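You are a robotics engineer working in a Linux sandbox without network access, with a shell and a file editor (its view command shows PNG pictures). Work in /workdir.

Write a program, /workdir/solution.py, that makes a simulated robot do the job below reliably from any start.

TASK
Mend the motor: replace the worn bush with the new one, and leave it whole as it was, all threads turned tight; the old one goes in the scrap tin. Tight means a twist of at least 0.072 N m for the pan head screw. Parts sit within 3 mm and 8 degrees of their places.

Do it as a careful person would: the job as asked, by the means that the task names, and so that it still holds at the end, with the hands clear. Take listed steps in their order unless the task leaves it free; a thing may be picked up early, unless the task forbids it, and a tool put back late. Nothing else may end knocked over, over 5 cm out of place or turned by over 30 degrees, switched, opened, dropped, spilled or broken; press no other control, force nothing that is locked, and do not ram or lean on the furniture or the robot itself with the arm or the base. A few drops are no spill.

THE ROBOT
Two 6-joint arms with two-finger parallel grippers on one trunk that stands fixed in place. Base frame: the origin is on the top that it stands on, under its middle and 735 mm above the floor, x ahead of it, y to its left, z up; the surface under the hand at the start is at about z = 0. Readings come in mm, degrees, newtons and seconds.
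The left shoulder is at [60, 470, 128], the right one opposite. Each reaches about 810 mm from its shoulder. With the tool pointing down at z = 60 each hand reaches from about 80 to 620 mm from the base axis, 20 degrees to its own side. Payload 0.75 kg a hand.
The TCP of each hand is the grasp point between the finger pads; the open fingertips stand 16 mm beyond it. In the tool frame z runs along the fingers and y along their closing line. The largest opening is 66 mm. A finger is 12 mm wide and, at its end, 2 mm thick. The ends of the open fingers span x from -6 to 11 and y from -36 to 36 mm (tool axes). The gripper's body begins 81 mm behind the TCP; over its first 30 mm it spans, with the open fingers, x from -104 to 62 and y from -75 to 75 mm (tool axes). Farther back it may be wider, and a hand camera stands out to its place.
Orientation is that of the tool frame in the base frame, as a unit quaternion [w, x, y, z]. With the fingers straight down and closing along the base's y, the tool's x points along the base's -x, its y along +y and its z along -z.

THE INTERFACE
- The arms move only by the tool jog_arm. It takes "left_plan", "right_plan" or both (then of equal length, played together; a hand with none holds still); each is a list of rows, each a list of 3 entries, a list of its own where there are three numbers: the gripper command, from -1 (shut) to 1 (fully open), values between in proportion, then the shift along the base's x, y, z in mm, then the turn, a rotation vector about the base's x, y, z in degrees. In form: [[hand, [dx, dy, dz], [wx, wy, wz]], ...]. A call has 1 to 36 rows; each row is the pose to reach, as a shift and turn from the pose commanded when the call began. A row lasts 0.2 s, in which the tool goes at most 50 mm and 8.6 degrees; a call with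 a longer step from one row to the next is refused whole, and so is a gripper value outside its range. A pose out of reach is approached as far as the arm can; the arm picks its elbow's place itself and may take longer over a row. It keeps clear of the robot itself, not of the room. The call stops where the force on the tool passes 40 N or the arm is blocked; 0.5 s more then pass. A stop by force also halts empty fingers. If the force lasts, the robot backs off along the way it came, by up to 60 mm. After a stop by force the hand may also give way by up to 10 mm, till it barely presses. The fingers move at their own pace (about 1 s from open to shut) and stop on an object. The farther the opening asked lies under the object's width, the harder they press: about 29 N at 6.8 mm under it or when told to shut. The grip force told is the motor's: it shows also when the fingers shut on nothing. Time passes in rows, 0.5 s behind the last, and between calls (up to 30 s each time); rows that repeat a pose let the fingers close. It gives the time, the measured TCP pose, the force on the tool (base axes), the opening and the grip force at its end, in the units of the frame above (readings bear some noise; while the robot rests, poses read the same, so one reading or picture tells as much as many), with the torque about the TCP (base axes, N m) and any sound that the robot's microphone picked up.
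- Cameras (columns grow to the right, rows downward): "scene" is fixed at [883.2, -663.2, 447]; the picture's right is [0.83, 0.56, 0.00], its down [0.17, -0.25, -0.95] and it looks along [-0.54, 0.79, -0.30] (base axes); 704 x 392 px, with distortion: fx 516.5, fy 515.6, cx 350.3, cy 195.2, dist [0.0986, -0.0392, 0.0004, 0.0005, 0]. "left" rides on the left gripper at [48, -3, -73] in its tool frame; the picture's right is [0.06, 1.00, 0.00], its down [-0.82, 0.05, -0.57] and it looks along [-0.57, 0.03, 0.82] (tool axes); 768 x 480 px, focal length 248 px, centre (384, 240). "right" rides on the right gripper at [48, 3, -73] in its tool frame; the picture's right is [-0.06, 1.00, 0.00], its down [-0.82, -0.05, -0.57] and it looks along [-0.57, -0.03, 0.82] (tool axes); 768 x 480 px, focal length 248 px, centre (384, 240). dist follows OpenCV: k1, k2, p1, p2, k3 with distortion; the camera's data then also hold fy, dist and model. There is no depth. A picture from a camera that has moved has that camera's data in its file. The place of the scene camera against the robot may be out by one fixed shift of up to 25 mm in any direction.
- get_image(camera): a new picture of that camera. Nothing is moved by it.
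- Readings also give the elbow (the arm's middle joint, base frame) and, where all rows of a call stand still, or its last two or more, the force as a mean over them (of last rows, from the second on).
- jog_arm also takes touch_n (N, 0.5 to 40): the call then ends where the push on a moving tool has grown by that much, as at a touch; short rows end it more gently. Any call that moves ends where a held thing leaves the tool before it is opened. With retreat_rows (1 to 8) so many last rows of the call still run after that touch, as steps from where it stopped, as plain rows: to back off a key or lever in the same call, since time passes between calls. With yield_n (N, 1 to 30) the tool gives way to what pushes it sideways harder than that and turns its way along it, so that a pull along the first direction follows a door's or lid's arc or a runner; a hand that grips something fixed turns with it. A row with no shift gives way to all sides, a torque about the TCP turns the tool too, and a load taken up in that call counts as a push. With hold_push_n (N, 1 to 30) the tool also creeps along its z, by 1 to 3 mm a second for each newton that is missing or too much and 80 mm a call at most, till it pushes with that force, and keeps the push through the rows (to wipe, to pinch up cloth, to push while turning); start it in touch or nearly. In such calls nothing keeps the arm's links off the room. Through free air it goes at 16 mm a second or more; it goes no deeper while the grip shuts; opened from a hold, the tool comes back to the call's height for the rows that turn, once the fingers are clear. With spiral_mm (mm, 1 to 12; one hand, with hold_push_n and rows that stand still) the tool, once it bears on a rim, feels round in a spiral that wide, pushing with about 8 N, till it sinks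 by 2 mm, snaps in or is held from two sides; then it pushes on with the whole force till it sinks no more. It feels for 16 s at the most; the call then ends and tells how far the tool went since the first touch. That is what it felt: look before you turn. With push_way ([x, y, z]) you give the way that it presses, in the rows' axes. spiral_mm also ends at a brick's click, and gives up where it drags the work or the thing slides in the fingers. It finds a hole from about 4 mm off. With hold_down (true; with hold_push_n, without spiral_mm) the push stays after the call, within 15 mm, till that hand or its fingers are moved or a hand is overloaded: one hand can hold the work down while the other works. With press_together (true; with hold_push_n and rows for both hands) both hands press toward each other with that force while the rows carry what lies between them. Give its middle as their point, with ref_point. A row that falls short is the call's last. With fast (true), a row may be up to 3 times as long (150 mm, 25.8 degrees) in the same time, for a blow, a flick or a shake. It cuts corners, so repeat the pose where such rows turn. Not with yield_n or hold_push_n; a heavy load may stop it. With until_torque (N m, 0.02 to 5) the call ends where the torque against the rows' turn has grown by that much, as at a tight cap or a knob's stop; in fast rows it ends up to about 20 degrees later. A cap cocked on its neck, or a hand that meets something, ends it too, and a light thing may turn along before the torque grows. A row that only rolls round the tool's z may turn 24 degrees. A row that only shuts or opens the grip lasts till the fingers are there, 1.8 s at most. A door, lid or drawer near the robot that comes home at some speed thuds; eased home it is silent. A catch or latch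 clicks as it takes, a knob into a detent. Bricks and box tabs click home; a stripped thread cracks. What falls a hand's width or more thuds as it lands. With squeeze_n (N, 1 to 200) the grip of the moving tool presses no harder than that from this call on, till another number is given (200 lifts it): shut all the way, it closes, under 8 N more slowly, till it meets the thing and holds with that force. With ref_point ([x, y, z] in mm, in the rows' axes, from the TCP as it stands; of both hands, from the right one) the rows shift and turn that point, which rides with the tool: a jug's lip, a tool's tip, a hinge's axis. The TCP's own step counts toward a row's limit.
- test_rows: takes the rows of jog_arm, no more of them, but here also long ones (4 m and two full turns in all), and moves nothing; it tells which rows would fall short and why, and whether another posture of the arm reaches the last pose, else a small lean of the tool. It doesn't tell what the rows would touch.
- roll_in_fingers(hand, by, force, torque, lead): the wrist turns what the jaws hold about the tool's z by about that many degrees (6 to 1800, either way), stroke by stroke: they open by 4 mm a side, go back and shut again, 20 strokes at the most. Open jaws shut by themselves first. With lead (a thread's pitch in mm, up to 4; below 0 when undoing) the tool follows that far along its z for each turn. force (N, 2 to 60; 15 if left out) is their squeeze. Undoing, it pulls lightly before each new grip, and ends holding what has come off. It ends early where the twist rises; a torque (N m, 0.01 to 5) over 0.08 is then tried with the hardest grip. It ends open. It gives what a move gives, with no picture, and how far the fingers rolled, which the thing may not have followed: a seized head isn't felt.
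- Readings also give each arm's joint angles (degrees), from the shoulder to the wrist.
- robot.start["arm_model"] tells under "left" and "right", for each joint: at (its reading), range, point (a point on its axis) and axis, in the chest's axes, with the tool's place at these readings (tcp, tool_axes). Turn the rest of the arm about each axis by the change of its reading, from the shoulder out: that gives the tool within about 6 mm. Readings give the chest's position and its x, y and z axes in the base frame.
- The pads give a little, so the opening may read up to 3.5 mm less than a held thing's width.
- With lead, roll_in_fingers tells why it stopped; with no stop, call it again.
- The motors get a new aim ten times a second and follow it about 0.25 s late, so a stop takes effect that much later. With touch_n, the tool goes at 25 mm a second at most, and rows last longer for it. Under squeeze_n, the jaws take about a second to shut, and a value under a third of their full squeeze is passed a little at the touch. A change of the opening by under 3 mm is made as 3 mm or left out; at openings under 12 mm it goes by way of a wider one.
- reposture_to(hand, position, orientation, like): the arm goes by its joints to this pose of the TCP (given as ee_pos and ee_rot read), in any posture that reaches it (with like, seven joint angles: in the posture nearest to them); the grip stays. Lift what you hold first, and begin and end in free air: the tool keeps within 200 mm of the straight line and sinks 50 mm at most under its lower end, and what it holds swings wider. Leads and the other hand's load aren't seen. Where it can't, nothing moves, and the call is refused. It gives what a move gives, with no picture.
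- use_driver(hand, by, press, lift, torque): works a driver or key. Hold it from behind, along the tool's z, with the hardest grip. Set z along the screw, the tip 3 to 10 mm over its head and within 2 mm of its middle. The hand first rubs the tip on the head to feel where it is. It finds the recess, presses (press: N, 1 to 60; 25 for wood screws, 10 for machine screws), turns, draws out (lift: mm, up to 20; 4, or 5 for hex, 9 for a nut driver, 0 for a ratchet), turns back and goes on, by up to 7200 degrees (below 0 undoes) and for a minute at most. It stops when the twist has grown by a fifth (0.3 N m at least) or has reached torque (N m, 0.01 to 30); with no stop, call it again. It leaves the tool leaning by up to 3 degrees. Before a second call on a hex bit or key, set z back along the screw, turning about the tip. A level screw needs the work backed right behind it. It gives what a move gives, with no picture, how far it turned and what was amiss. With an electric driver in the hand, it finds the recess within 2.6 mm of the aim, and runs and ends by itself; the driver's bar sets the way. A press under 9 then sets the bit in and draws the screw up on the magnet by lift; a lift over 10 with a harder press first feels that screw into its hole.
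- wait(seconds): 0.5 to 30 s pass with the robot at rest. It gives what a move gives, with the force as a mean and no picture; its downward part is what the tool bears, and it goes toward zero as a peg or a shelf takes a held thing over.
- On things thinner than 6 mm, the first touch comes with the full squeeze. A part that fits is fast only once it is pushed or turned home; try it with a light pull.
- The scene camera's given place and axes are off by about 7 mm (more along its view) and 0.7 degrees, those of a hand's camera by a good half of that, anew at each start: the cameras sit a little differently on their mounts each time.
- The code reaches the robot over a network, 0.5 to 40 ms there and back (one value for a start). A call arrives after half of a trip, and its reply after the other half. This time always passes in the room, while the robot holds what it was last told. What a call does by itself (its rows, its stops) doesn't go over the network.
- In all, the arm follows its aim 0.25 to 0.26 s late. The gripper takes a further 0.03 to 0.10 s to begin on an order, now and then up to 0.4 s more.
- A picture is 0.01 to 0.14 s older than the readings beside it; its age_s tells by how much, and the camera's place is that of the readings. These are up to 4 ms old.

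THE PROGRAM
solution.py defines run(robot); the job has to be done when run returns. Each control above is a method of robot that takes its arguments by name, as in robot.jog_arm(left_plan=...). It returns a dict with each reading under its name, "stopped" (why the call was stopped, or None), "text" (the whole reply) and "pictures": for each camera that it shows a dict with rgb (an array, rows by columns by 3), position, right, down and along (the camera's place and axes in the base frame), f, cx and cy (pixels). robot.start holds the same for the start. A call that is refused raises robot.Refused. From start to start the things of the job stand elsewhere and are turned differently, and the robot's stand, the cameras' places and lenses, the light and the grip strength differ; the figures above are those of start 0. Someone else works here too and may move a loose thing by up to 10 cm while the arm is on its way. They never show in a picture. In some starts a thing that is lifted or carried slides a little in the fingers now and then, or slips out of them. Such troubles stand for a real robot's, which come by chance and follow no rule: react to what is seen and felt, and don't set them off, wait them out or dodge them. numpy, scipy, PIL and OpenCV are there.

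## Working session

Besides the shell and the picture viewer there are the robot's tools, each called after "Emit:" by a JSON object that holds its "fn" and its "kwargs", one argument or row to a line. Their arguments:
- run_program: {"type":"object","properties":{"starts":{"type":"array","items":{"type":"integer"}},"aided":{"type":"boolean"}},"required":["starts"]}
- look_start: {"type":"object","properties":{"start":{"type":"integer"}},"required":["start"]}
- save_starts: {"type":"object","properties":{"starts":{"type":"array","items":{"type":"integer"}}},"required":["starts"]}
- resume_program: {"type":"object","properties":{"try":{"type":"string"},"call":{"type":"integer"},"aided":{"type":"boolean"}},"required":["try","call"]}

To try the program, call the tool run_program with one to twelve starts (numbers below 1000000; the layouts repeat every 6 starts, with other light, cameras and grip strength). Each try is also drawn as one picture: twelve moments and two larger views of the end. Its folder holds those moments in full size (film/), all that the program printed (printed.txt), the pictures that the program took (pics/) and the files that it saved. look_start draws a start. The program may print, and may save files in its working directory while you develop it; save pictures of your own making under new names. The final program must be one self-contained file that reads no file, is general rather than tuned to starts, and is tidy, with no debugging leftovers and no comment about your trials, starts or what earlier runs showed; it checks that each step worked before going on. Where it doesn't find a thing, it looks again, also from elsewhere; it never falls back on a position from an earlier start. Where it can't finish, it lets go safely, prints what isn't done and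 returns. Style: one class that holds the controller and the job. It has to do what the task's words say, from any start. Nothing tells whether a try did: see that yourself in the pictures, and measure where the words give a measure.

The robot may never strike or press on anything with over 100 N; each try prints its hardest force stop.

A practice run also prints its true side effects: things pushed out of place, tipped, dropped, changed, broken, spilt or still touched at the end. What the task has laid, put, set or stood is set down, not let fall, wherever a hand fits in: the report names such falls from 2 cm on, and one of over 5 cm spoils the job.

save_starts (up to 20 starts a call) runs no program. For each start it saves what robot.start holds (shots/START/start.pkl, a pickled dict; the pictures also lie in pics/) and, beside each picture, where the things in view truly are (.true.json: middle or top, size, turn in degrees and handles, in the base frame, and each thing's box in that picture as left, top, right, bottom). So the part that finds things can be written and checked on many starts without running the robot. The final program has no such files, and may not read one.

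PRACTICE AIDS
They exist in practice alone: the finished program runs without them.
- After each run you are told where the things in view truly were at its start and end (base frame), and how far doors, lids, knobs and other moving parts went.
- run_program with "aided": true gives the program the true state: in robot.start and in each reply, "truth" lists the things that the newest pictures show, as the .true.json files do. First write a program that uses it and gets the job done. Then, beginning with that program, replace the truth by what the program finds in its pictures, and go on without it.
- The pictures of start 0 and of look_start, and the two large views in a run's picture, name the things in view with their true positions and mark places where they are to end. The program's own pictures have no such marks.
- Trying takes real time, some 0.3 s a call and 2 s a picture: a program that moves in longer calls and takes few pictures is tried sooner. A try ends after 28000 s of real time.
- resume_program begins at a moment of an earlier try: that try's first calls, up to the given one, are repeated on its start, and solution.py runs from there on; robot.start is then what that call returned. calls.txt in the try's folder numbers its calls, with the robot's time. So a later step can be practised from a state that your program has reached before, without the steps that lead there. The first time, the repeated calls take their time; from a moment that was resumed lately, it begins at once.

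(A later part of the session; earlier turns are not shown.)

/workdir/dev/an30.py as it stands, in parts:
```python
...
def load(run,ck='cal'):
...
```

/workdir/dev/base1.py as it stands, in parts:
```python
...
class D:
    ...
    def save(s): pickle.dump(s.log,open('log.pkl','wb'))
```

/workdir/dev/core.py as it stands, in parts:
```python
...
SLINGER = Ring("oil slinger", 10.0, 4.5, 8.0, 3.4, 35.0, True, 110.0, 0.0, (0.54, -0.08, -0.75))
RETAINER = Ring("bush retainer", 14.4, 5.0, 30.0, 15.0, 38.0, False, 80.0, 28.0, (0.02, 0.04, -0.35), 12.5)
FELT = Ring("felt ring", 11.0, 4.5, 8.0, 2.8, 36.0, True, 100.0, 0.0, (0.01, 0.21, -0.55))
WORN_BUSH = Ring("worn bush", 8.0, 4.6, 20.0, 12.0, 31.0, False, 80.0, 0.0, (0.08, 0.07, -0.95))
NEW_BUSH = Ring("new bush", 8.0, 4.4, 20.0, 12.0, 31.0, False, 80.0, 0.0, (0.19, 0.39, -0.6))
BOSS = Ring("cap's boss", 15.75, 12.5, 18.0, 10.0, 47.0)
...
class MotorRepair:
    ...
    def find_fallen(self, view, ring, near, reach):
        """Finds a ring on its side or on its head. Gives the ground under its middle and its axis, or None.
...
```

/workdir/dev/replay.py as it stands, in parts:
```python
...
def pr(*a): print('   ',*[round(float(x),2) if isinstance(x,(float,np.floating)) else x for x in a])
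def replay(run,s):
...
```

```bash
cd /workdir; ls; ls dev | head -100; diff dev/core_v13.py dev/core.py; cat /tmp/t3.py
```

```text
L
__pycache__
dev
mk.sh
pics
runs
shots
solution.py
start0
__pycache__
an1.py
an10.py
an11.py
an12.py
an13.py
an14.py
an15.py
an16.py
an17.py
an18.py
an19.py
an2.py
an20.py
an21.py
an22.py
an23.py
an24.py
an3.py
an30.py
an31.py
an32.py
an33.py
an34.py
an35.py
an36.py
an37.py
an38.py
an39.py
an4.py
an40.py
an41.py
an42.py
an43.py
an44.py
an45.py
an46.py
an47.py
an5.py
an50.py
an51.py
an52.py
an6.py
an7.py
an8.py
an9.py
base0.py
base1.py
build.py
core.py
core_v1.py
core_v10.py
core_v11.py
core_v12.py
core_v13.py
core_v2.py
core_v3.py
core_v4.py
core_v5.py
core_v6.py
core_v7.py
core_v8.py
core_v8b.py
core_v9a.py
core_v9b.py
devtools.py
exp1.py
exp10.py
exp11.py
exp12.py
exp13.py
exp14.py
exp15.py
exp16.py
exp17.py
exp18.py
exp19.py
exp2.py
exp20.py
exp21.py
exp22.py
exp23.py
exp24.py
exp25.py
exp26.py
exp27.py
exp28.py
exp29.py
exp3.py
exp30.py
exp31.py
exp32.py
exp33.py
exp34.py
exp35.py
exp36.py
exp37.py
exp38.py
exp39.py
exp4.py
42a43
> CRADLE = (33.0, 72.0)
75c76
< SLINGER = Ring("oil slinger", 10.0, 4.5, 8.0, 3.4, 35.0, True, 110.0, 0.0, (0.6, -0.1, -0.88))
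---
> SLINGER = Ring("oil slinger", 10.0, 4.5, 8.0, 3.4, 35.0, True, 110.0, 0.0, (0.54, -0.08, -0.75))
85a87,88
> # The direction in hue along which light and dark wood do not differ.
> ACROSS_WOOD = (-0.47, 1.35, -0.88)
755,756c758,761
<         """Which of these places are not known to be taken by the motor or by other parts."""
<         free = np.linalg.norm((places - self.motor[:3])[..., :2], axis=-1) > 85
---
>         """Which of these places are not known to be taken by the motor, its cross-shaped cradle or other parts."""
>         apart = np.sort(np.abs((places - self.motor[:3]) @ about_z(self.motor[3]))[..., :2])
>         free = np.linalg.norm(apart, axis=-1) > CAP_RADIUS + ring.radius
>         free &= np.linalg.norm(np.clip(apart - CRADLE, 0, None), axis=-1) > ring.radius - 3
791a797,802
>     def is_wooden(self, view, outline):
>         """Whether what lies within an outline has the hue of wood, light or dark."""
>         inside = outline.mean(0) + (outline - outline.mean(0)) * np.array([0.55, 0.75])[:, None, None]
>         tone = np.median(np.log(colours(view["rgb"], inside) + 25), (0, 1))
>         return abs((hue(tone) - self.wood[view["hand"]]) @ ACROSS_WOOD) < 0.1
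> 
793c804,806
<         """Finds a ring on its side or on its head. Gives the ground under its middle and its axis, or None."""
---
>         """Finds a ring on its side or on its head. Gives the ground under its middle and its axis, or None.
>         In a wide search, where colours are washed out, it also gives one that seems to stand upright.
>         Wooden things are passed over, except in looking for the worn bush, which is as brown as they are."""
797c810
<             grounds = spot + level_grid(10, 1.0).reshape(-1, 3)
---
>             grounds, fits = spot + level_grid(10, 1.0).reshape(-1, 3), []
802c815,819
<                     best = max(best, (score.max(), grounds[score.argmax()], sense * axis), key=lambda entry: entry[0])
---
>                     fits.append((score.max(), grounds[score.argmax()], axis if sense > 0 else -axis,
>                                  ring_outline(view, ring, feet[score.argmax()], axis)[0]))
>             *fit, outline = max(fits, key=lambda entry: entry[0])
>             if fit[0] > best[0] and (ring is WORN_BUSH or not self.is_wooden(view, outline)):
>                 best = fit
804c821,822
<         return best[1:] if best[0] > (0.33 if reach < 50 else 0.22) and best[2][2] < 0.5 else None
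---
>         found = best[0] > 0.33 and best[2] is not UP if reach < 50 else best[0] > 0.22
>         return tuple(best[1:]) if found else None
1118a1137,1145
>     def wide_views(self, hand, middle):
>         """Gives a hand's views round a place, and then those of the other hand, which sees the motor's other side."""
>         yield from self.views_round(hand, middle)
>         other = HANDS[hand == "left"]
>         self.withdraw(hand)
>         views = list(self.views_round(other, middle))
>         self.withdraw(other)
>         yield from views
> 
1120c1147
<         for view in self.views_round(hand, middle):
---
>         for view in self.wide_views(hand, middle):
import sys,re; sys.path.insert(0,'/workdir/dev')
from replay import *
import an34
names={q.name:q for q in (SLINGER,FELT,RETAINER,WORN_BUSH,NEW_BUSH)}
runs=[('067_start159','way'),('067_start164','way'),('061_start105',None),('062_start105',None),('063_start105',None)]+[(f'067_start{s}','way') for s in (156,157,158,160,161,162,163,165)]
for run,ck in runs:
    m,_=an34.setup(run,'way') if ck else an34.setup('057_start105','way')
    m.places={}; m.log=lambda *a:None
    V=pickle.load(open(f'runs/{run}/views.pkl','rb')); vid=None; n=0; W={}
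    orig=m.is_wooden
    def w(view,outline):
        inside = outline.mean(0) + (outline - outline.mean(0)) * np.array([0.55, 0.75])[:, None, None]
        tone = np.median(np.log(colours(view["rgb"], inside) + 25), (0, 1)); w.last.append(round(float((hue(tone) - m.wood[view["hand"]]) @ ACROSS_WOOD),2)); return orig(view,outline)
    m.is_wooden=w
    for l in open(f'runs/{run}/log.txt'):
        a=re.search(r'\] view (\d+)',l)
        if a: vid=int(a.group(1))
        a=re.search(r'\] fallen ([a-z ]+) ([\d.]+) \[(.*?)\] \[(.*?)\]',l)
        if a:
            ax=np.array(a.group(4).split(),float); g=np.array(a.group(3).split(),float); w.last=[]
            v=dict(V[vid]); v['rgb']=v['rgb'].astype(np.float32)
            f=m.find_fallen(v,names[a.group(1)],g,15); n+=1
            if ax[2]>0.5:
                W.setdefault(a.group(1),[]).extend(w.last)
                if f is not None: print('  CHANGED',run,vid,a.group(1),f)
            else: print(' ',run,a.group(1),ax,'->',None if f is None else f[1],w.last)
    print(run,n,W)
```

```bash
cd /workdir; sed -n 1,135p dev/core.py
```

```text
"""Replaces the worn bush of a motor that stands on the board, with its shaft up.

Both arms are first calibrated on their fingertips and on the vents of the motor's cap. The right hand then undoes
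the four screws with its fingers, lifts the cap with the screws hanging in it, and lays out the oil slinger, the
retainer, the felt ring and the worn bush. The left hand takes the worn bush to the scrap tin and brings the new one.
The right hand puts the parts back in their order, lowers the cap while the left hand's camera watches the screws
enter their posts, and turns them tight. Lengths are in mm and angles in degrees, in the base frame.
"""
from collections import namedtuple
from contextlib import suppress

import cv2
import numpy as np
from scipy.ndimage import grey_closing, map_coordinates
from scipy.optimize import least_squares
from scipy.spatial.transform import Rotation

HANDS = ("left", "right")
JOINTS = [0, 1, 3, 4, 5, 6]
UP = np.array([0.0, 0.0, 1.0])
DOWN = np.diag([-1.0, 1.0, -1.0])
FULL_GAP = 66.0
FULL_SQUEEZE = 6.8
TIP = np.array([0.0, 0.0, 16.0])
PAD = np.array([3.0, 0.0, 16.0])
CORNER = np.array([8.5, 0.0, 16.0])
WRIST_TO_TCP = 199.7
MAX_REACH = 596.0
CAMERA_AT = {"left": np.array([47.6, -2.8, -72.6]), "right": np.array([47.8, 2.8, -72.5])}
CAMERA_TURN = {"left": (-28.05, -26.47, 83.61), "right": (-26.9, -28.52, 90.19)}
TIP_CORNERS_X = (8.5, -1.9)
TAP_SCATTER = np.array([0.03, 0.05, 0.1, 0.09, 0.14, 0.1])
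SOFTNESS = np.array([0.0, 0.016, 0.012, 0.04, 0.04, 0.0])

BOARD_Z = 12.0
LOW_Z = 75.0
SAFE_Z = 195.0
POST_Z = 111.6
CAP_Z = 115.0
SHAFT_Z = 162.0
CAP_HEIGHT = 41.0
CAP_RADIUS = 52.0
CRADLE = (33.0, 72.0)
CLEAR_Z = SHAFT_Z + 14
CAP_CLEAR_Z = SHAFT_Z + CAP_HEIGHT + 10
CAP_LEAN = 17.0
CAP_ROLL = -156.0
RING_LEAN = 18.0
SCREW_ANGLES = (225, 45, 315, 135)
SCREW_CIRCLE = 36.0
SCREW_LENGTH = 14.0
THREAD_LENGTH = 5.0
PITCH = 0.8
STROKE_LOSS = 10.0
THREAD_TURN = THREAD_LENGTH / PITCH * 360
# A torque stop goes by what exceeds the wrist's friction: at FIRM the true twist has already passed TIGHT.
# The strokes that follow aim for TIGHT as told by the stop itself, which is close to what the fingers can hold.
FIRM = 0.05
TIGHT = 0.072
TIN_SIZE = (90.0, 110.0)
TIN_RIM_Z = 32.0
TIN_FLOOR_Z = 16.0

LOOKOUTS = ((410, -70), (400, -150), (350, -20), (480, -130), (420, -260), (330, -120))
SEARCH_SHIFTS = ((0, 0), (-50, 60), (-50, -60), (50, 0), (10, 120), (10, -120))
# Places of the fingertips for calibration: short of the cap, height over it, lean and roll.
CAP_VIEWS = {"right": ((10, 80, 14, 0), (10, 70, 12, 75), (25, 68, 8, 150), (0, 68, 17, 160), (10, 70, 20, 75),
                       (10, 70, 14, -60), (-10, 70, 30, 0), (110, 70, 25, 0), (25, 68, 8, -20)),
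             "left": ((20, 80, 14, 0), (20, 70, 12, 75), (50, 68, 8, 150), (20, 70, 14, -60), (10, 70, 33, 0), (140, 70, 25, 0))}

# hold: height of the fingertips over the foot; opening: the gap at which they pass it, and pass between the posts;
# seat: height of the foot in the motor; lead: height of the first narrow bore over the foot;
# tint: logarithms of the wall's red/green, green/blue and brightness against the board's;
# mouth: the bore at the foot, if the two ends differ.
Ring = namedtuple("Ring", "name radius bore height hold opening soft seat lead tint mouth", defaults=[None] * 7)
SLINGER = Ring("oil slinger", 10.0, 4.5, 8.0, 3.4, 35.0, True, 110.0, 0.0, (0.54, -0.08, -0.75))
RETAINER = Ring("bush retainer", 14.4, 5.0, 30.0, 15.0, 38.0, False, 80.0, 28.0, (0.02, 0.04, -0.35), 12.5)
FELT = Ring("felt ring", 11.0, 4.5, 8.0, 2.8, 36.0, True, 100.0, 0.0, (0.01, 0.21, -0.55))
WORN_BUSH = Ring("worn bush", 8.0, 4.6, 20.0, 12.0, 31.0, False, 80.0, 0.0, (0.08, 0.07, -0.95))
NEW_BUSH = Ring("new bush", 8.0, 4.4, 20.0, 12.0, 31.0, False, 80.0, 0.0, (0.19, 0.39, -0.6))
BOSS = Ring("cap's boss", 15.75, 12.5, 18.0, 10.0, 47.0)
SCREW_HEAD = Ring("screw", 4.4, 3.0, 3.5, 0.0, 17.0)
SCREW_SHANK = SCREW_HEAD._replace(opening=13.0)
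SCREW_ENDS = SCREW_HEAD._replace(radius=9.0, opening=26.0)
SCREW_GRIPS = (SCREW_HEAD, SCREW_SHANK, SCREW_ENDS)
TINT_SPREAD = (0.24, 0.22, 0.55)
# The direction in hue along which light and dark wood do not differ.
ACROSS_WOOD = (-0.47, 1.35, -0.88)

# Where the parts are laid out, from the motor's axis. Both arms reach the bushes' place.
HAND_OVER = (-95, 95)
LAYOUT = {BOSS: (70, -272), SLINGER: (-55, -150), RETAINER: (-45, -215), FELT: (-55, -280),
          WORN_BUSH: HAND_OVER, NEW_BUSH: HAND_OVER}
# Each hand's free place for turning a fallen thing, and the way along which the tool has room to slant there.
STAGE = {"right": (120, -145), "left": (0, 190)}
STAGE_HEADING = -6.0

# A thing in the fingers, in the tool's frame.
Held = namedtuple("Held", "ring foot axis")
Cap = namedtuple("Cap", "top axes")


def turn(vector):
    """Rotation matrix of a rotation vector in degrees."""
    return cv2.Rodrigues(np.radians(np.asarray(vector, float)))[0]


def turn_of(matrix):
    """Rotation vector in degrees of a rotation matrix."""
    return Rotation.from_matrix(matrix).as_rotvec(degrees=True)


def about_z(angle):
    return turn([0, 0, angle])


def unit(vector):
    vector = np.asarray(vector, float)
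    return vector / np.linalg.norm(vector, axis=-1, keepdims=True)


def polar(radius, angle, z=0.0):
    angle = np.radians(angle)
    return np.stack(np.broadcast_arrays(radius * np.cos(angle), radius * np.sin(angle), z), -1).astype(float)


def bearing(vector):
    return float(np.degrees(np.arctan2(vector[1], vector[0])))


def wrap(angle, period=360.0):
    return (angle + period / 2) % period - period / 2


def leaning(heading, lean, roll=0.0):
```

```bash
cd /workdir; sed -n 735,850p dev/core.py; cat dev/replay.py
```

```text
        for width in (3.0, 1.5, 1.0):
            pixels, normals = ring_outline(view, ring, *placed(values))
            step, level = contrast(image, pixels[:, None] + normals[:, None] * across[:, None], 0.7 * normals[:, None])
            best = (step * np.exp(-0.25 * (across / width) ** 2)).argmax(1)
            edges = pixels + normals * across[best, None]
            weight = np.clip((step / level)[np.arange(len(best)), best] / 0.15, 0, 1)
            fit = least_squares(lambda v: np.r_[np.sum((ring_outline(view, ring, *placed(v))[0] - edges) * normals, 1)
                                                * weight / 0.4, v / np.r_[spread, 0.3]], values, loss="cauchy")
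            values = fit.x
        return *placed(values)[:2], np.mean((np.abs(fit.fun[:-6]) < 2 * weight) & (weight > 0.3))

    def height_on_shaft(self, view, ring):
        """The height of a ring's foot on the shaft: its seat, unless it is seen to have stuck higher up."""
        image, best = cv2.GaussianBlur(view["rgb"], (0, 0), 1.0), (0.47, ring.seat)
        feet = self.on_shaft(ring.seat + 7) + np.arange(SHAFT_Z - ring.seat - 7)[:, None] * UP
        for axis in (UP, *unit(polar(0.4, np.arange(0, 360, 45), 1))):
            for aside in (0 * UP, *polar(1, np.arange(0, 360, 90))):
                score = outline_score(image, view, ring, feet + aside + max(ring.lead, ring.height / 2) * (UP - axis), axis)
                best = max(best, (score.max(), feet[score.argmax(), 2]))
        self.log("on shaft" if best[1] > ring.seat else "  on shaft", ring.name, *best)
        return best[1]

    def is_free(self, ring, places):
        """Which of these places are not known to be taken by the motor, its cross-shaped cradle or other parts."""
        apart = np.sort(np.abs((places - self.motor[:3]) @ about_z(self.motor[3]))[..., :2])
        free = np.linalg.norm(apart, axis=-1) > CAP_RADIUS + ring.radius
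        free &= np.linalg.norm(np.clip(apart - CRADLE, 0, None), axis=-1) > ring.radius - 3
        for other, place in self.places.items():
            if other is not ring and other in LAYOUT:
                radius = CAP_RADIUS if other is BOSS else other.radius
                free &= np.linalg.norm((places - place)[..., :2], axis=-1) > radius + ring.radius - 3
        return free

    def find_upright(self, view, ring, near, reach):
        """The foot of a ring that stands upright within reach of a place on the board, or None."""
        feet = near + level_grid(reach, max(1.0, reach / 75)).reshape(-1, 3)
        score = outline_score(cv2.GaussianBlur(view["rgb"], (0, 0), 1.0), view, ring, feet) * self.is_free(ring, feet)
        for _ in range(12):
            guess = feet[score.argmax()]
            foot, _, share = self.fit_ring(view, ring, guess, [3, 3, 0.01, 0.01, 0.01])
            facing = polar(ring.radius, bearing(view["at"] - foot) + np.arange(-50, 51, 10),
                           np.linspace(0.2, 0.8, 9)[:, None] * ring.height)
            round_about = tones(view, foot + polar(ring.radius + 25, np.arange(0, 360, 15)))
            wall, board = tones(view, foot + facing).mean((0, 1)), np.median(round_about, 0)
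            on_wood = np.mean(self.off_wood(view, round_about) < 0.1)
            tint = np.r_[np.diff(board - wall), np.mean(wall - board)]
            self.log("ring" if score.max() > 0.3 else "  ring", ring.name, foot, score.max(), share, tint[:2], tint[2], on_wood)
            if (share > (0.72 if reach < 50 else 0.6) and score.max() > 0.38 and on_wood > 0.6
                    and np.linalg.norm((tint - ring.tint) / TINT_SPREAD) < 1):
                return foot
            score[np.linalg.norm(feet - guess, axis=1) < ring.radius] = 0
        return None

    def spots(self, view, ring, area, near, reach):
        """Places near one on the board where a patch of about a thing's area is not wood."""
        points = near + ring.radius * UP + level_grid(reach + 30, 1.0)
        odd = cv2.GaussianBlur(self.off_wood(view, tones(view, points)), (0, 0), 1.0) > 0.09
        _, _, boxes, centres = cv2.connectedComponentsWithStats(np.uint8(odd | ~in_sight(view, points)))
        sizes = boxes[:, 4] / area
        places = np.c_[points[0, 0, :2] + centres, np.full(len(centres), BOARD_Z)]
        return places[(sizes > 0.25) & (sizes < 3.5) & (np.abs(places - near).max(1) < reach) & self.is_free(ring, places)]

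    def is_wooden(self, view, outline):
        """Whether what lies within an outline has the hue of wood, light or dark."""
        inside = outline.mean(0) + (outline - outline.mean(0)) * np.array([0.55, 0.75])[:, None, None]
        tone = np.median(np.log(colours(view["rgb"], inside) + 25), (0, 1))
        return abs((hue(tone) - self.wood[view["hand"]]) @ ACROSS_WOOD) < 0.1

    def find_fallen(self, view, ring, near, reach):
        """Finds a ring on its side or on its head. Gives the ground under its middle and its axis, or None.
        In a wide search, where colours are washed out, it also gives one that seems to stand upright.
        Wooden things are passed over, except in looking for the worn bush, which is as brown as they are."""
        image, best = cv2.GaussianBlur(view["rgb"], (0, 0), 1.0), (0.0,)
        ends = [(ring, 1), (ring._replace(bore=ring.mouth), -1)] if ring.mouth else [(ring, 1)]
        for spot in self.spots(view, ring, 2 * ring.radius * ring.height, near, reach):
            grounds, fits = spot + level_grid(10, 1.0).reshape(-1, 3), []
            for axis in (UP, *polar(1, bearing(view["at"] - spot) + np.arange(-90, 90, 5))):
                feet = grounds if axis is UP else grounds + ring.radius * UP - ring.height / 2 * axis
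                for shape, sense in ends:
                    score = outline_score(image, view, shape, feet, axis) + 0.06 * (axis is UP)
                    fits.append((score.max(), grounds[score.argmax()], axis if sense > 0 else -axis,
                                 ring_outline(view, ring, feet[score.argmax()], axis)[0]))
            *fit, outline = max(fits, key=lambda entry: entry[0])
            if fit[0] > best[0] and (ring is WORN_BUSH or not self.is_wooden(view, outline)):
                best = fit
        self.log("fallen", ring.name, *best)
        found = best[0] > 0.33 and best[2] is not UP if reach < 50 else best[0] > 0.22
        return tuple(best[1:]) if found else None

    def find_ring(self, view, ring, near, reach):
        """The ground under a ring on the board and its axis from foot to top, or None."""
        foot = self.find_upright(view, ring, near, reach)
        if foot is None:
            return self.find_fallen(view, ring, near, reach)
        return self.find_fallen(view, ring, foot, 15) or (foot, UP)

    def find_screw(self, view, near, reach):
        """The ground under the head of a screw that lies on the board and the way from its tip to its head, or None."""
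        best = (0.0,)
        for spot in self.spots(view, SCREW_HEAD, 90.0, near, reach):
            points = spot + 3.5 * UP + level_grid(24, 0.5)
            evidence = np.clip((self.off_wood(view, tones(view, points)) - 0.1) / 0.05, -1, 1)
            evidence[np.linalg.norm(points - spot, axis=-1) > 15] = -1
            best = max(best, match_screw(points, evidence), key=lambda entry: entry[0])
        self.log("lying screw", *best)
        return (best[1] - 3.5 * UP, best[2]) if best[0] > 0.3 else None

    def survey_cap(self, view, top, axes):
        """From a view straight down on the parked cap: its empty holes, and how a screw lies on it, if one does."""
        grid = level_grid(56, 0.5)
        points, radius = top + grid @ axes.T, np.linalg.norm(grid, axis=-1)
        circles = tones(view, top + polar(np.arange(0, 56, 0.5)[:, None], np.arange(-180, 181)) @ axes.T).mean(2)
        on_circles = np.stack([np.degrees(np.arctan2(grid[..., 1], grid[..., 0])) + 180, 2 * radius], -1)
        tone = tones(view, points)
        shade = sample(grey_closing(circles, (1, 70), mode="wrap"), on_circles) - tone.mean(2)
        off_vents = np.min([np.maximum(np.abs((grid - vent) @ unit(vent)) - 2.2,
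import sys,glob,json,os,pickle,time; sys.path.insert(0,'/workdir/dev')
from core import *
import core
np.set_printoptions(precision=2,suppress=True,linewidth=200)
class R: pass
def pr(*a): print('   ',*[round(float(x),2) if isinstance(x,(float,np.floating)) else x for x in a])
def replay(run,s):
    r=R(); r.start=pickle.load(open(f'shots/{s}/start.pkl','rb')); m=MotorRepair(r)
    cache=f'/tmp/replay_{run}_{s}.pkl'
    if os.path.exists(cache):
        V,m.errors,m.motor,m.wood=pickle.load(open(cache,'rb')); return m,V
    def cam(p):
        A=np.array([p['right'],p['down'],p['along']]).T; u,_,v=np.linalg.svd(A); return np.array(p['position'],float),u@v
    mount={}
    for h in HANDS:
        p,A=cam(r.start['pictures'][h]); t,T,_=m.forward(h,m.joints[h]); mount[h]=(T.T@(p-t),T.T@A)
    L=sorted((int(os.path.basename(j).split('_')[0]),os.path.basename(j)[:-5].split('_')[1],j) for j in glob.glob(f'runs/{run}_start{s}/pics/*.json'))
    V={}; q=dict(m.joints)
    for n,h,j in L:
        if n==0: continue
        d=json.load(open(j)); p,A=cam(d); T=A@mount[h][1].T; t=p-T@mount[h][0]
        qq,miss=m.inverse(h,t,T,m.joints[h])
        if miss>0.5: qq,miss=m.inverse(h,t,T,q[h])
        q[h]=qq
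        V[n]=dict(hand=h,rgb=cv2.imread(j[:-5]+'.png')[:,:,::-1].astype(np.float32),f=d['f'],gap=66.0,centre=np.array([d['cx'],d['cy']])-0.5,joints=qq,miss=miss)
    res={}; motor=None
    for h in ('right','left'):
        N=[n for n in V if V[n]['hand']==h and n<80]
        if h=='right':
            f=m.find_cap(m.place_camera(V[N[0]],m.errors[h]),CAP_Z); motor=np.r_[f[0][:2],CAP_Z,bearing(f[1][:,0])]; N=N[1:]
        while True:
            v=m.place_camera(V[N.pop(0)],m.errors[h]); c=m.find_fingertips(v)
            if c is not None: break
        m.wood[h]=np.median(hue(tones(v,np.r_[v['tcp'][:2],BOARD_Z]+level_grid(15,3))),(0,1))
        ft,sg=[(v,c)],[]; m.calibrate(h,ft,sg,motor)
        for n in N:
            v=m.place_camera(V[n],m.errors[h]); f=m.find_cap(v,CAP_Z,motor[:3])
            if f is not None: sg.append((v,f[2],f[3])); motor=m.calibrate(h,ft,sg,motor)
        res[h]=motor
    left,right=res['left'],res['right']
    arms={"left":left[:3]-m.shoulder["left"],"right":right[:3]-m.shoulder["right"]}
    sw=np.degrees(np.linalg.solve(np.c_[np.cross(UP,arms["left"]),np.cross(arms["right"],UP)][:2],(right-left)[:2]))
    for h,w in zip(HANDS,sw): m.errors[h][0]+=w*m.chain[h]["axes"][0,2]
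    m.motor=np.r_[m.shoulder["right"]+about_z(sw[1])@arms["right"],right[3]+sw[1]]
    V={n:m.place_camera(v,m.errors[v['hand']]) for n,v in V.items()}
    pickle.dump((V,m.errors,m.motor,m.wood),open(cache,'wb'))
    return m,V
if __name__=='__main__':
    m,V=replay('069',212); print(m.motor); m.log=lambda *a: None if a[0]=='  ring' else pr(*a)
    m.places={BOSS:np.array([497,-322,12.]),SLINGER:np.array([375,-200,12.])}
    for n in (866,870,874,878,882,886):
        v=V[n]; print(n,m.find_ring(v,SLINGER,np.r_[v['tcp'][:2],12],150))
    print(m.find_ring(V[890],SLINGER,np.r_[V[890]['tcp'][:2],12],25))
    g=np.array([368,-136,12.]); print(m.lean_for('right',g),m.lean_for('left',g))
    m,V=replay('069',220); print(m.motor); m.log=lambda *a: None if a[0]=='  ring' else pr(*a)
    for n in (699,703,707):
        v=V[n]; print(n,m.find_ring(v,NEW_BUSH,np.r_[v['tcp'][:2],12],150))
    g=np.array([387,22,12.]); print(m.lean_for('right',g),m.lean_for('left',g))
```

```bash
cd /workdir; grep -n "def hue\|def tones\|def colours\|def off_wood\|def ring_outline\|def outline_score" -A14 dev/core.py | head -120; sed -n 1085,1260p dev/core.py
```

```text
168:def colours(image, pixels):
169-    flat = pixels.reshape(-1, pixels.shape[-2], 2).astype(np.float32)
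170-    return cv2.remap(image, flat, None, cv2.INTER_LINEAR, borderMode=cv2.BORDER_REPLICATE).reshape(*pixels.shape[:-1], 3)
171-
172-
173:def tones(view, points):
174-    """Logarithms of the colours seen at points."""
175-    return np.log(colours(view["rgb"], project(view, points)) + 25)
176-
177-
178:def hue(tone):
179-    return tone - tone.mean(-1, keepdims=True)
180-
181-
182-def contrast(image, pixels, steps):
183-    first, second = colours(image, pixels + steps), colours(image, pixels - steps)
184-    return np.linalg.norm(first - second, axis=-1), (first + second).mean(-1) / 2 + 25
185-
186-
187:def ring_outline(view, ring, foot, axis=UP, swell=0.0):
188-    """Pixels along a ring's visible edges, and the normals there. Takes many places at once."""
189-    foot = np.asarray(foot, float)[..., None, :]
190-    sight = view["at"] - foot
191-    near = unit(sight - (sight @ axis)[..., None] * axis)
192-    angle = np.radians(np.r_[0:360:15, 0:360:22.5, -60:61:15, [-87, 87] * 3])[:, None]
193-    radius = np.repeat([ring.radius + swell, ring.bore, ring.radius + swell], [24, 16, 15])[:, None]
194-    height = np.repeat([1, 0, 0.25, 0.5, 0.75], [40, 9, 2, 2, 2])[:, None] * ring.height
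195-    outward = np.cos(angle) * near + np.sin(angle) * np.cross(axis, near)
196-    points = foot + radius * outward + height * axis
197-    along = np.cross(axis, outward)
198-    along[..., -6:, :] = axis
199-    pixels = project(view, points)
200-    return pixels, unit(project(view, points + 0.1 * along) - pixels + 1e-9)[..., ::-1] * [-1, 1]
201-
--
203:def outline_score(image, view, ring, feet, axis=UP):
204-    """How well a ring's outline lies on the picture's edges, for each of many places."""
205-    pixels, normals = ring_outline(view, ring, feet, axis)
206-    across, level = contrast(image, pixels, 1.5 * normals)
207-    along, _ = contrast(image, pixels, 1.5 * normals[..., ::-1] * [-1, 1])
208-    return np.sqrt(np.clip((across - 1.5 * along) / level, 0, 0.8)).mean(1)
209-
210-
211-def match_screw(points, evidence):
212-    """Lays a screw's shape over evidence (-1 to 1) that was sampled every half millimetre on a level grid.
213-    Gives the best score, the place of the head on the grid's level and the way from the tip to the head."""
214-    (along, across), best = np.moveaxis(level_grid(20, 0.5), -1, 0)[:2], (-np.inf,)
215-    ways = unit([points[0, 1] - points[0, 0], points[1, 0] - points[0, 0]])
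216-    for cos, sin, _ in polar(1, np.arange(0, 360, 4)):
217-        back, side = -along * cos - across * sin, np.abs(across * cos - along * sin)
--
598:    def off_wood(self, view, tone):
599-        """How far tones are in hue from the board, whose hue is much the same in light and shade."""
600-        return np.linalg.norm(hue(tone) - self.wood[view["hand"]], axis=-1)
601-
602-    def tip_corners(self, gap):
603-        return np.array([[x, side * gap / 2, TIP[2]] for side in (-1, 1) for x in TIP_CORNERS_X])
604-
605-    def find_fingertips(self, view):
606-        """The two corners of each open fingertip in the picture, or None against an unquiet background."""
607-        grey = view["rgb"].mean(2)
608-        tone = np.log(cv2.GaussianBlur(grey, (0, 0), 1) + 10)
609-        guess = project(view, view["tcp"] + self.tip_corners(view["gap"]) @ view["tool"].T)
610-        flanks = {"right": (((-28, 10), (-7, 21)), ((30, 6.5), (10, 25))),
611-                  "left": (((-30, 6.5), (-10, 25)), ((28, 10), (7, 21)))}[view["hand"]]
612-        shifts = np.stack(np.meshgrid(np.arange(-30, 31), np.arange(-30, 31)), -1).reshape(-1, 1, 1, 2)
    def draw_off(self, hand, point, axes, clear):
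        """Lifts a point of a held thing up the shaft, past a height. Tells whether it got there;
        if the thing sticks, takes it back down and lets go."""
        seat = self.pose(hand, point)[0]
        for extra in (10, 20):
            self.glide(hand, self.on_shaft(clear + extra), axes, point, step=6, free=False)
            self.log("drawn", self.pose(hand, point)[0] - self.on_shaft(clear), self.gap(hand))
            if self.pose(hand, point)[0][2] > clear:
                return True
        self.log("STUCK on shaft")
        self.glide(hand, seat, axes, point, step=6, free=False)
        self.let_go(hand)
        return False

    def views_round(self, hand, middle):
        """Gives views from high up, first over a place and then from all round it."""
        self.set_gap(hand, FULL_GAP)
        for shift in SEARCH_SHIFTS:
            place = np.r_[middle[:2] + shift, SAFE_Z]
            if 280 < np.linalg.norm((place - self.shoulder[hand])[:2]) < 660 and place[0] > 300:
                self.go_over(hand, place, 5.0)
                yield self.look(hand)

    # ---------------------------------------------------------------- rings

    def lean_for(self, hand, ground, roll=0.0, least=RING_LEAN):
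        """The least lean with which a hand reaches a place on the board and keeps clear of the motor, or None.
        Across the motor, where the arm comes near the leaflet, it goes only to the place for handing over."""
        across = (self.motor[1] - ground[1]) * np.sign(self.shoulder[hand][1])
        if across > 40 and np.linalg.norm(ground - self.beside_motor(HAND_OVER)) > 20:
            return None
        for lean in least + np.arange(0, 19, 6):
            x, y, z = ((self.on_shaft(-5) + MOTOR_OUTLINE - ground) @ self.attitude(hand, ground, lean, roll)).T
            fingers = (z < 0) & (np.abs(x - 3) < 25) & (np.abs(y) < 46)
            body = (z < -97) & (x > -110) & (x < 70) & (np.abs(y) < 82)
            if lean >= self.least_lean(hand, ground, 570) and not np.any(fingers | body):
                return lean
        return None

    def grip_for(self, hand, ground, axis):
        """The lean and roll with which a hand has room to grip a thing across its axis, or None."""
        roll = wrap(bearing(ground - self.shoulder[hand]) - bearing(axis), 180)
        for roll, least in [(0.0, RING_LEAN)] if abs(axis[2]) > 0.5 else [(roll, 4.0), (wrap(roll + 180), 4.0)]:
            lean = self.lean_for(hand, ground, roll, least)
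            if lean and abs(roll) < 160:
                return lean, roll
        return None

    def sight_ring(self, hand, ring, near):
        self.go_over(hand, np.r_[near[:2], LOW_Z], self.lean_for(hand, near))
        return self.find_ring(self.look(hand), ring, near, 25)

    def wide_views(self, hand, middle):
        """Gives a hand's views round a place, and then those of the other hand, which sees the motor's other side."""
        yield from self.views_round(hand, middle)
        other = HANDS[hand == "left"]
        self.withdraw(hand)
        views = list(self.views_round(other, middle))
        self.withdraw(other)
        yield from views

    def search_ring(self, hand, ring, middle):
        for view in self.wide_views(hand, middle):
            found = self.find_ring(view, ring, np.r_[view["tcp"][:2], BOARD_Z], 150)
            if found and self.lean_for(hand, found[0]):
                found = self.sight_ring(hand, ring, found[0])
            if found and any(self.grip_for(each, *found) for each in HANDS):
                return found
        raise Unfinished(f"the {ring.name} was not found where a hand has room to take it")

    def locate(self, hand, ring):
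        """Finds a ring on the board: from close above where it was left, else from higher up and all round.
        Gives the ground under it and its axis."""
        self.set_gap(hand, FULL_GAP)
        near = self.places.get(ring)
        found = near is not None and self.lean_for(hand, near) and self.sight_ring(hand, ring, near)
        self.places[ring], axis = found or self.search_ring(hand, ring, self.beside_motor((-10, 200)) if near is None else near)
        return self.places[ring], axis

    def take_ring(self, hand, ring, foot, lean=RING_LEAN, higher=0.0):
        """Grips a standing ring. Gives how it is held, or None."""
        if not self.grasp_upright(hand, ring, foot + higher * UP, self.attitude(hand, foot, lean)):
            return None
        view = self.look(hand)
        guess = foot - view["tool"][:, 1] * self.in_tool(hand, foot)[1]
        seen, _, share = self.fit_ring(view, ring, guess, [2, 2, 0.01, 0.01, 0.01])
        self.log("took", ring.name, self.in_tool(hand, guess), self.in_tool(hand, seen), share, self.gap(hand), self.reading[hand + "_gripper_force"])
        return Held(ring, self.in_tool(hand, seen if share > 0.5 else guess) * [1, 0, 1], view["tool"].T @ UP)

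    def is_staged(self, hand, ground, axis):
        return (np.linalg.norm(ground - self.beside_motor(STAGE[hand])) < 25
                and (axis[2] < -0.5 or abs(wrap(bearing(-axis) - STAGE_HEADING)) < 17))

    def move_to_stage(self, hand, ring, ground, axis, slant=(0, 0, 0)):
        """Takes a fallen thing from above and lays it on the hand's free place, its foot pointing along the heading."""
        grip, height = self.grip_for(hand, ground, axis), 0.25 * ring.radius * UP
        if grip is None:
            raise Unfinished(f"there is no room to take the fallen {ring.name}")
        self.go_over(hand, ground + 60 * UP, *grip)
        if self.grasp(hand, ring, ground + height, 2 * ring.radius + 3, turn(slant) @ self.attitude(hand, ground, *grip)):
            place, axes = self.beside_motor(STAGE[hand]), leaning(STAGE_HEADING, 6, 180 * (self.pose(hand)[1][:, 0] @ axis < 0))
            self.poise(hand, place, axes)
            self.land(hand, place + height, axes, PAD)

    def grasp_aslant(self, hand, ring, ground, axis):
        """Grips a staged thing with the tool slanted toward its foot: half a roll of the wrist then puts the foot down."""
        axes = leaning(STAGE_HEADING if axis[2] else bearing(-axis), 48)
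        self.set_gap(hand, ring.opening)
        self.poise(hand, ground, axes)
        return self.grasp(hand, ring, ground + (1 + ring.radius / 8) * UP, 2 * ring.radius + 3, axes, CORNER)

    def turn_over(self, hand, ring, ground, axis):
        """Brings a fallen ring a step nearer to standing: to the free place, and there a quarter turn over."""
        if not self.is_staged(hand, ground, axis):
            self.move_to_stage(hand, ring, ground, axis)
        elif self.grasp_aslant(hand, ring, ground, axis):
            middle = self.in_tool(hand, ground + ring.radius * UP) * [1, 0, 1]
            place, axes = self.beside_motor(STAGE[hand]) + ring.height / 2 * UP, leaning(STAGE_HEADING, 36, 180)
            self.poise(hand, place, axes)
            self.land(hand, place, axes, middle)

    def take_from_shaft(self, hand, ring):
        """Draws a ring off the shaft. Gives how it is held, or None if the fingers find none there.
        The slinger lies on the wider retainer, so it is gripped a little higher, and higher still after a miss."""
        misses = 0
        for _ in range(6):
            self.set_gap(hand, ring.opening)
            height = self.height_on_shaft(self.sight_shaft(hand), ring)
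            foot = self.on_shaft(height if misses < 2 else ring.seat)
            held = self.take_ring(hand, ring, foot, higher=0.7 * (1 + misses) * (ring is SLINGER))
            misses += held is None
            if misses == 4 or (held and self.draw_off(hand, held.foot, None, SHAFT_Z + 5)):
                return held
        raise Unfinished(f"the {ring.name} does not come off the shaft")

    def pick_up(self, hand, ring):
        """Takes a ring from the shaft or from the board. If it has fallen over, stands it up first;
        if this hand has no room there, the other hands it over."""
        other = HANDS[hand == "left"]
        held = ring in self.places and self.is_at_shaft(ring) and self.take_from_shaft(hand, ring)
        for _ in range(10):
            if held:
                return held
            ground, axis = self.locate(hand, ring)
            grip = self.grip_for(hand, ground, axis)
            if grip and axis is UP:
                held = self.take_ring(hand, ring, ground, grip[0])
            elif grip:
                self.turn_over(hand, ring, ground, axis)
            elif self.grip_for(other, ground, axis):
                self.withdraw(hand)
                self.hand_over(other, ring)
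            else:
                break
        raise Unfinished(f"the {ring.name} could not be gripped")

    def upright(self, hand, axis, place, roll=0.0):
        """The tool's axes over a place that put a held thing's axis upright."""
        axes = self.attitude(hand, place, 0.0, roll)
        normal = np.cross(axes @ axis, UP)
        return turn(unit(normal + 1e-12) * np.degrees(np.arcsin(np.linalg.norm(normal)))) @ axes

    def carry(self, hand, held, place):
        """Carries a ring up, across and down till its foot is at a place."""
        height = CLEAR_Z if self.must_keep_high(hand, place) else BOARD_Z + 46
        way = (np.r_[self.pose(hand, held.foot)[0][:2], height], np.r_[place[:2], height], place)
        self.bring(hand, held.foot, [(each, self.upright(hand, held.axis, each)) for each in way])

    def set_down(self, hand, held, place):
        self.carry(hand, held, place + 12 * UP)
        self.land(hand, place, self.upright(hand, held.axis, place), held.foot)

    def lay_out(self, hand, ring, shift):
        """Takes a ring to a place on the board, and sees that it stands there."""
        for _ in range(5):
            with suppress(Slipped):
```

```bash
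cd /workdir; cat > /tmp/t4.py <<'EOF'
import sys,re; sys.path.insert(0,'/workdir/dev')
from replay import *
m,V=replay('069',212)
m.log=lambda *a: pr(*a) if a[0]=='fallen' else None
m.places={BOSS:np.array([497,-322,12.]),SLINGER:np.array([368,-136,12.])}
m.is_wooden=lambda *a:False
print(m.motor, [n for n in V if n>850])
for n in [n for n in V if 860<n<935]:
    v=V[n]; print(n,v['hand'],v['tcp'])
    for ring in (FELT,RETAINER,WORN_BUSH,NEW_BUSH):
        m.find_fallen(v,ring,np.r_[v['tcp'][:2],12],150 if v['tcp'][2]>150 else 25)
EOF
time python3 /tmp/t4.py; ls shots/212; python3 -c "
import json;d=json.load(open('/workdir/shots/212/'+[f for f in __import__('os').listdir('/workdir/shots/212') if f.endswith('true.json')][0])) if any(f.endswith('true.json') for f in __import__('os').listdir('/workdir/shots/212')) else None;print(d)"
```

```text
[436.32 -47.76 115.    -0.01] [857, 862, 866, 870, 874, 878, 882, 886, 890, 915, 939, 964, 987, 1010, 1034, 1057, 1081, 1104, 1127, 1151, 1174, 1198, 1221, 1244, 1268, 1291, 1314, 1338, 1361, 1385]
862 right [ 373.23 -200.94   87.54]
    fallen felt ring 0.0
    fallen bush retainer 0.0
    fallen worn bush 0.0
    fallen new bush 0.0
866 right [ 378.25 -198.78  209.46]
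    fallen felt ring 0.0
    fallen bush retainer 0.0
    fallen worn bush 0.0
    fallen new bush 0.0
870 right [ 328.84 -139.15  210.44]
    fallen felt ring 0.0
    fallen bush retainer 0.0
    fallen worn bush 0.0
    fallen new bush 0.0
874 right [ 329.9  -259.84  212.5 ]
    fallen felt ring 0.0
    fallen bush retainer 0.0
    fallen worn bush 0.0
    fallen new bush 0.0
878 right [ 427.85 -196.54  216.1 ]
    fallen felt ring 0.0
    fallen bush retainer 0.0
    fallen worn bush 0.0
    fallen new bush 0.0
882 right [389.68 -78.25 215.95]
    fallen felt ring 0.0
    fallen bush retainer 0.0
    fallen worn bush 0.0
    fallen new bush 0.0
886 right [ 387.66 -318.49  207.87]
    fallen felt ring 0.38 [ 489.67 -407.66   12.  ] [-0.09  1.    0.  ]
    fallen bush retainer 0.0
    fallen worn bush 0.0
    fallen new bush 0.0
890 right [ 484.75 -408.99   89.  ]
    fallen felt ring 0.34 [ 490.25 -409.49   12.  ] [-0.1   0.99  0.  ]
    fallen bush retainer 0.0
    fallen worn bush 0.47 [ 487.94 -413.66   12.  ] [-0.1   0.99  0.  ]
    fallen new bush 0.47 [ 487.94 -413.66   12.  ] [-0.1   0.99  0.  ]
915 right [ 482.57 -407.99   89.25]
    fallen felt ring 0.39 [ 490.09 -410.11   12.  ] [0. 1. 0.]
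    fallen bush retainer 0.0
    fallen worn bush 0.49 [ 488.71 -413.56   12.  ] [-0.08  1.    0.  ]
    fallen new bush 0.49 [ 488.71 -413.56   12.  ] [-0.08  1.    0.  ]
pics
start.pkl
None
real	0m2.639s
user	0m2.431s
sys	0m0.381s
```

```bash
cd /workdir; python3 -c "
from PIL import Image
a=Image.open('runs/069_start212/pics/886_right.png');b=Image.open('runs/069_start212/pics/890_right.png')
im=Image.new('RGB',(1536,480));im.paste(a,(0,0));im.paste(b,(768,0));im.save('/tmp/a.png')"; cat shots/212/pics/000_scene.true.json | head -c 3000
```

```text
{"time_s": 0.0, "things": [{"name": "new bush", "centre": [480.0, 100.0, 22.0], "size": [16.0, 15.0, 20.0], "yaw": 90.0, "tilt": 0, "foot_top_z": [12.0, 32.0], "box": [370, 274, 378, 288]}, {"name": "vented end cap", "centre": [430.0, -50.0, 104.0], "size": [104.0, 104.0, 59.0], "yaw": 90.0, "tilt": 0, "foot_top_z": [74.0, 133.0], "box": [285, 247, 358, 307]}, {"name": "pan head screw", "centre": [405.0, -75.0, 110.0], "size": [9.0, 9.0, 18.0], "yaw": 90.0, "tilt": 0, "foot_top_z": [101.0, 119.0], "box": [296, 265, 303, 271]}, {"name": "pan head screw", "centre": [455.0, -75.0, 110.0], "size": [9.0, 9.0, 18.0], "yaw": 90.0, "tilt": 0, "foot_top_z": [101.0, 119.0], "box": [332, 268, 338, 274]}, {"name": "pan head screw", "centre": [455.0, -25.0, 110.0], "size": [9.0, 9.0, 18.0], "yaw": 90.0, "tilt": 0, "foot_top_z": [101.0, 119.0], "box": [341, 254, 347, 259]}, {"name": "scrap tin", "top": [390.0, 250.0, 16.0], "size": [96.0, 76.0], "yaw": 90.0}, {"name": "motor leaflet", "centre": [175.0, -35.0, 133.0], "size": [420.0, 193.0, 265.0], "yaw": 88.0, "tilt": 0, "foot_top_z": [0.0, 265.0], "box": [-15, 136, 278, 399]}, {"name": "customer motor", "centre": [415.0, -50.0, 87.0], "size": [96.0, 126.0, 150.0], "yaw": 90.0, "tilt":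 0, "foot_top_z": [12.0, 162.0], "box": [269, 231, 356, 340]}, {"name": "scrap tin", "centre": [390.0, 250.0, 23.0], "size": [110.0, 90.0, 22.0], "yaw": 90.0, "tilt": 0, "foot_top_z": [12.0, 34.0], "box": [315, 230, 369, 261]}, {"name": "motor service board", "centre": [460.0, -50.0, 19.0], "size": [840.0, 320.0, 38.0], "yaw": 90.0, "tilt": 0, "foot_top_z": [0.0, 38.0], "box": [178, 228, 460, 395]}, {"name": "service screwdriver", "centre": [560.0, 240.0, 27.0], "size": [204.0, 34.0, 31.0], "yaw": -90.0, "tilt": 0, "foot_top_z": [12.0, 43.0], "handles": [[560.0, 296.0, 27.0]], "box": [420, 227, 438, 279]}]}
```

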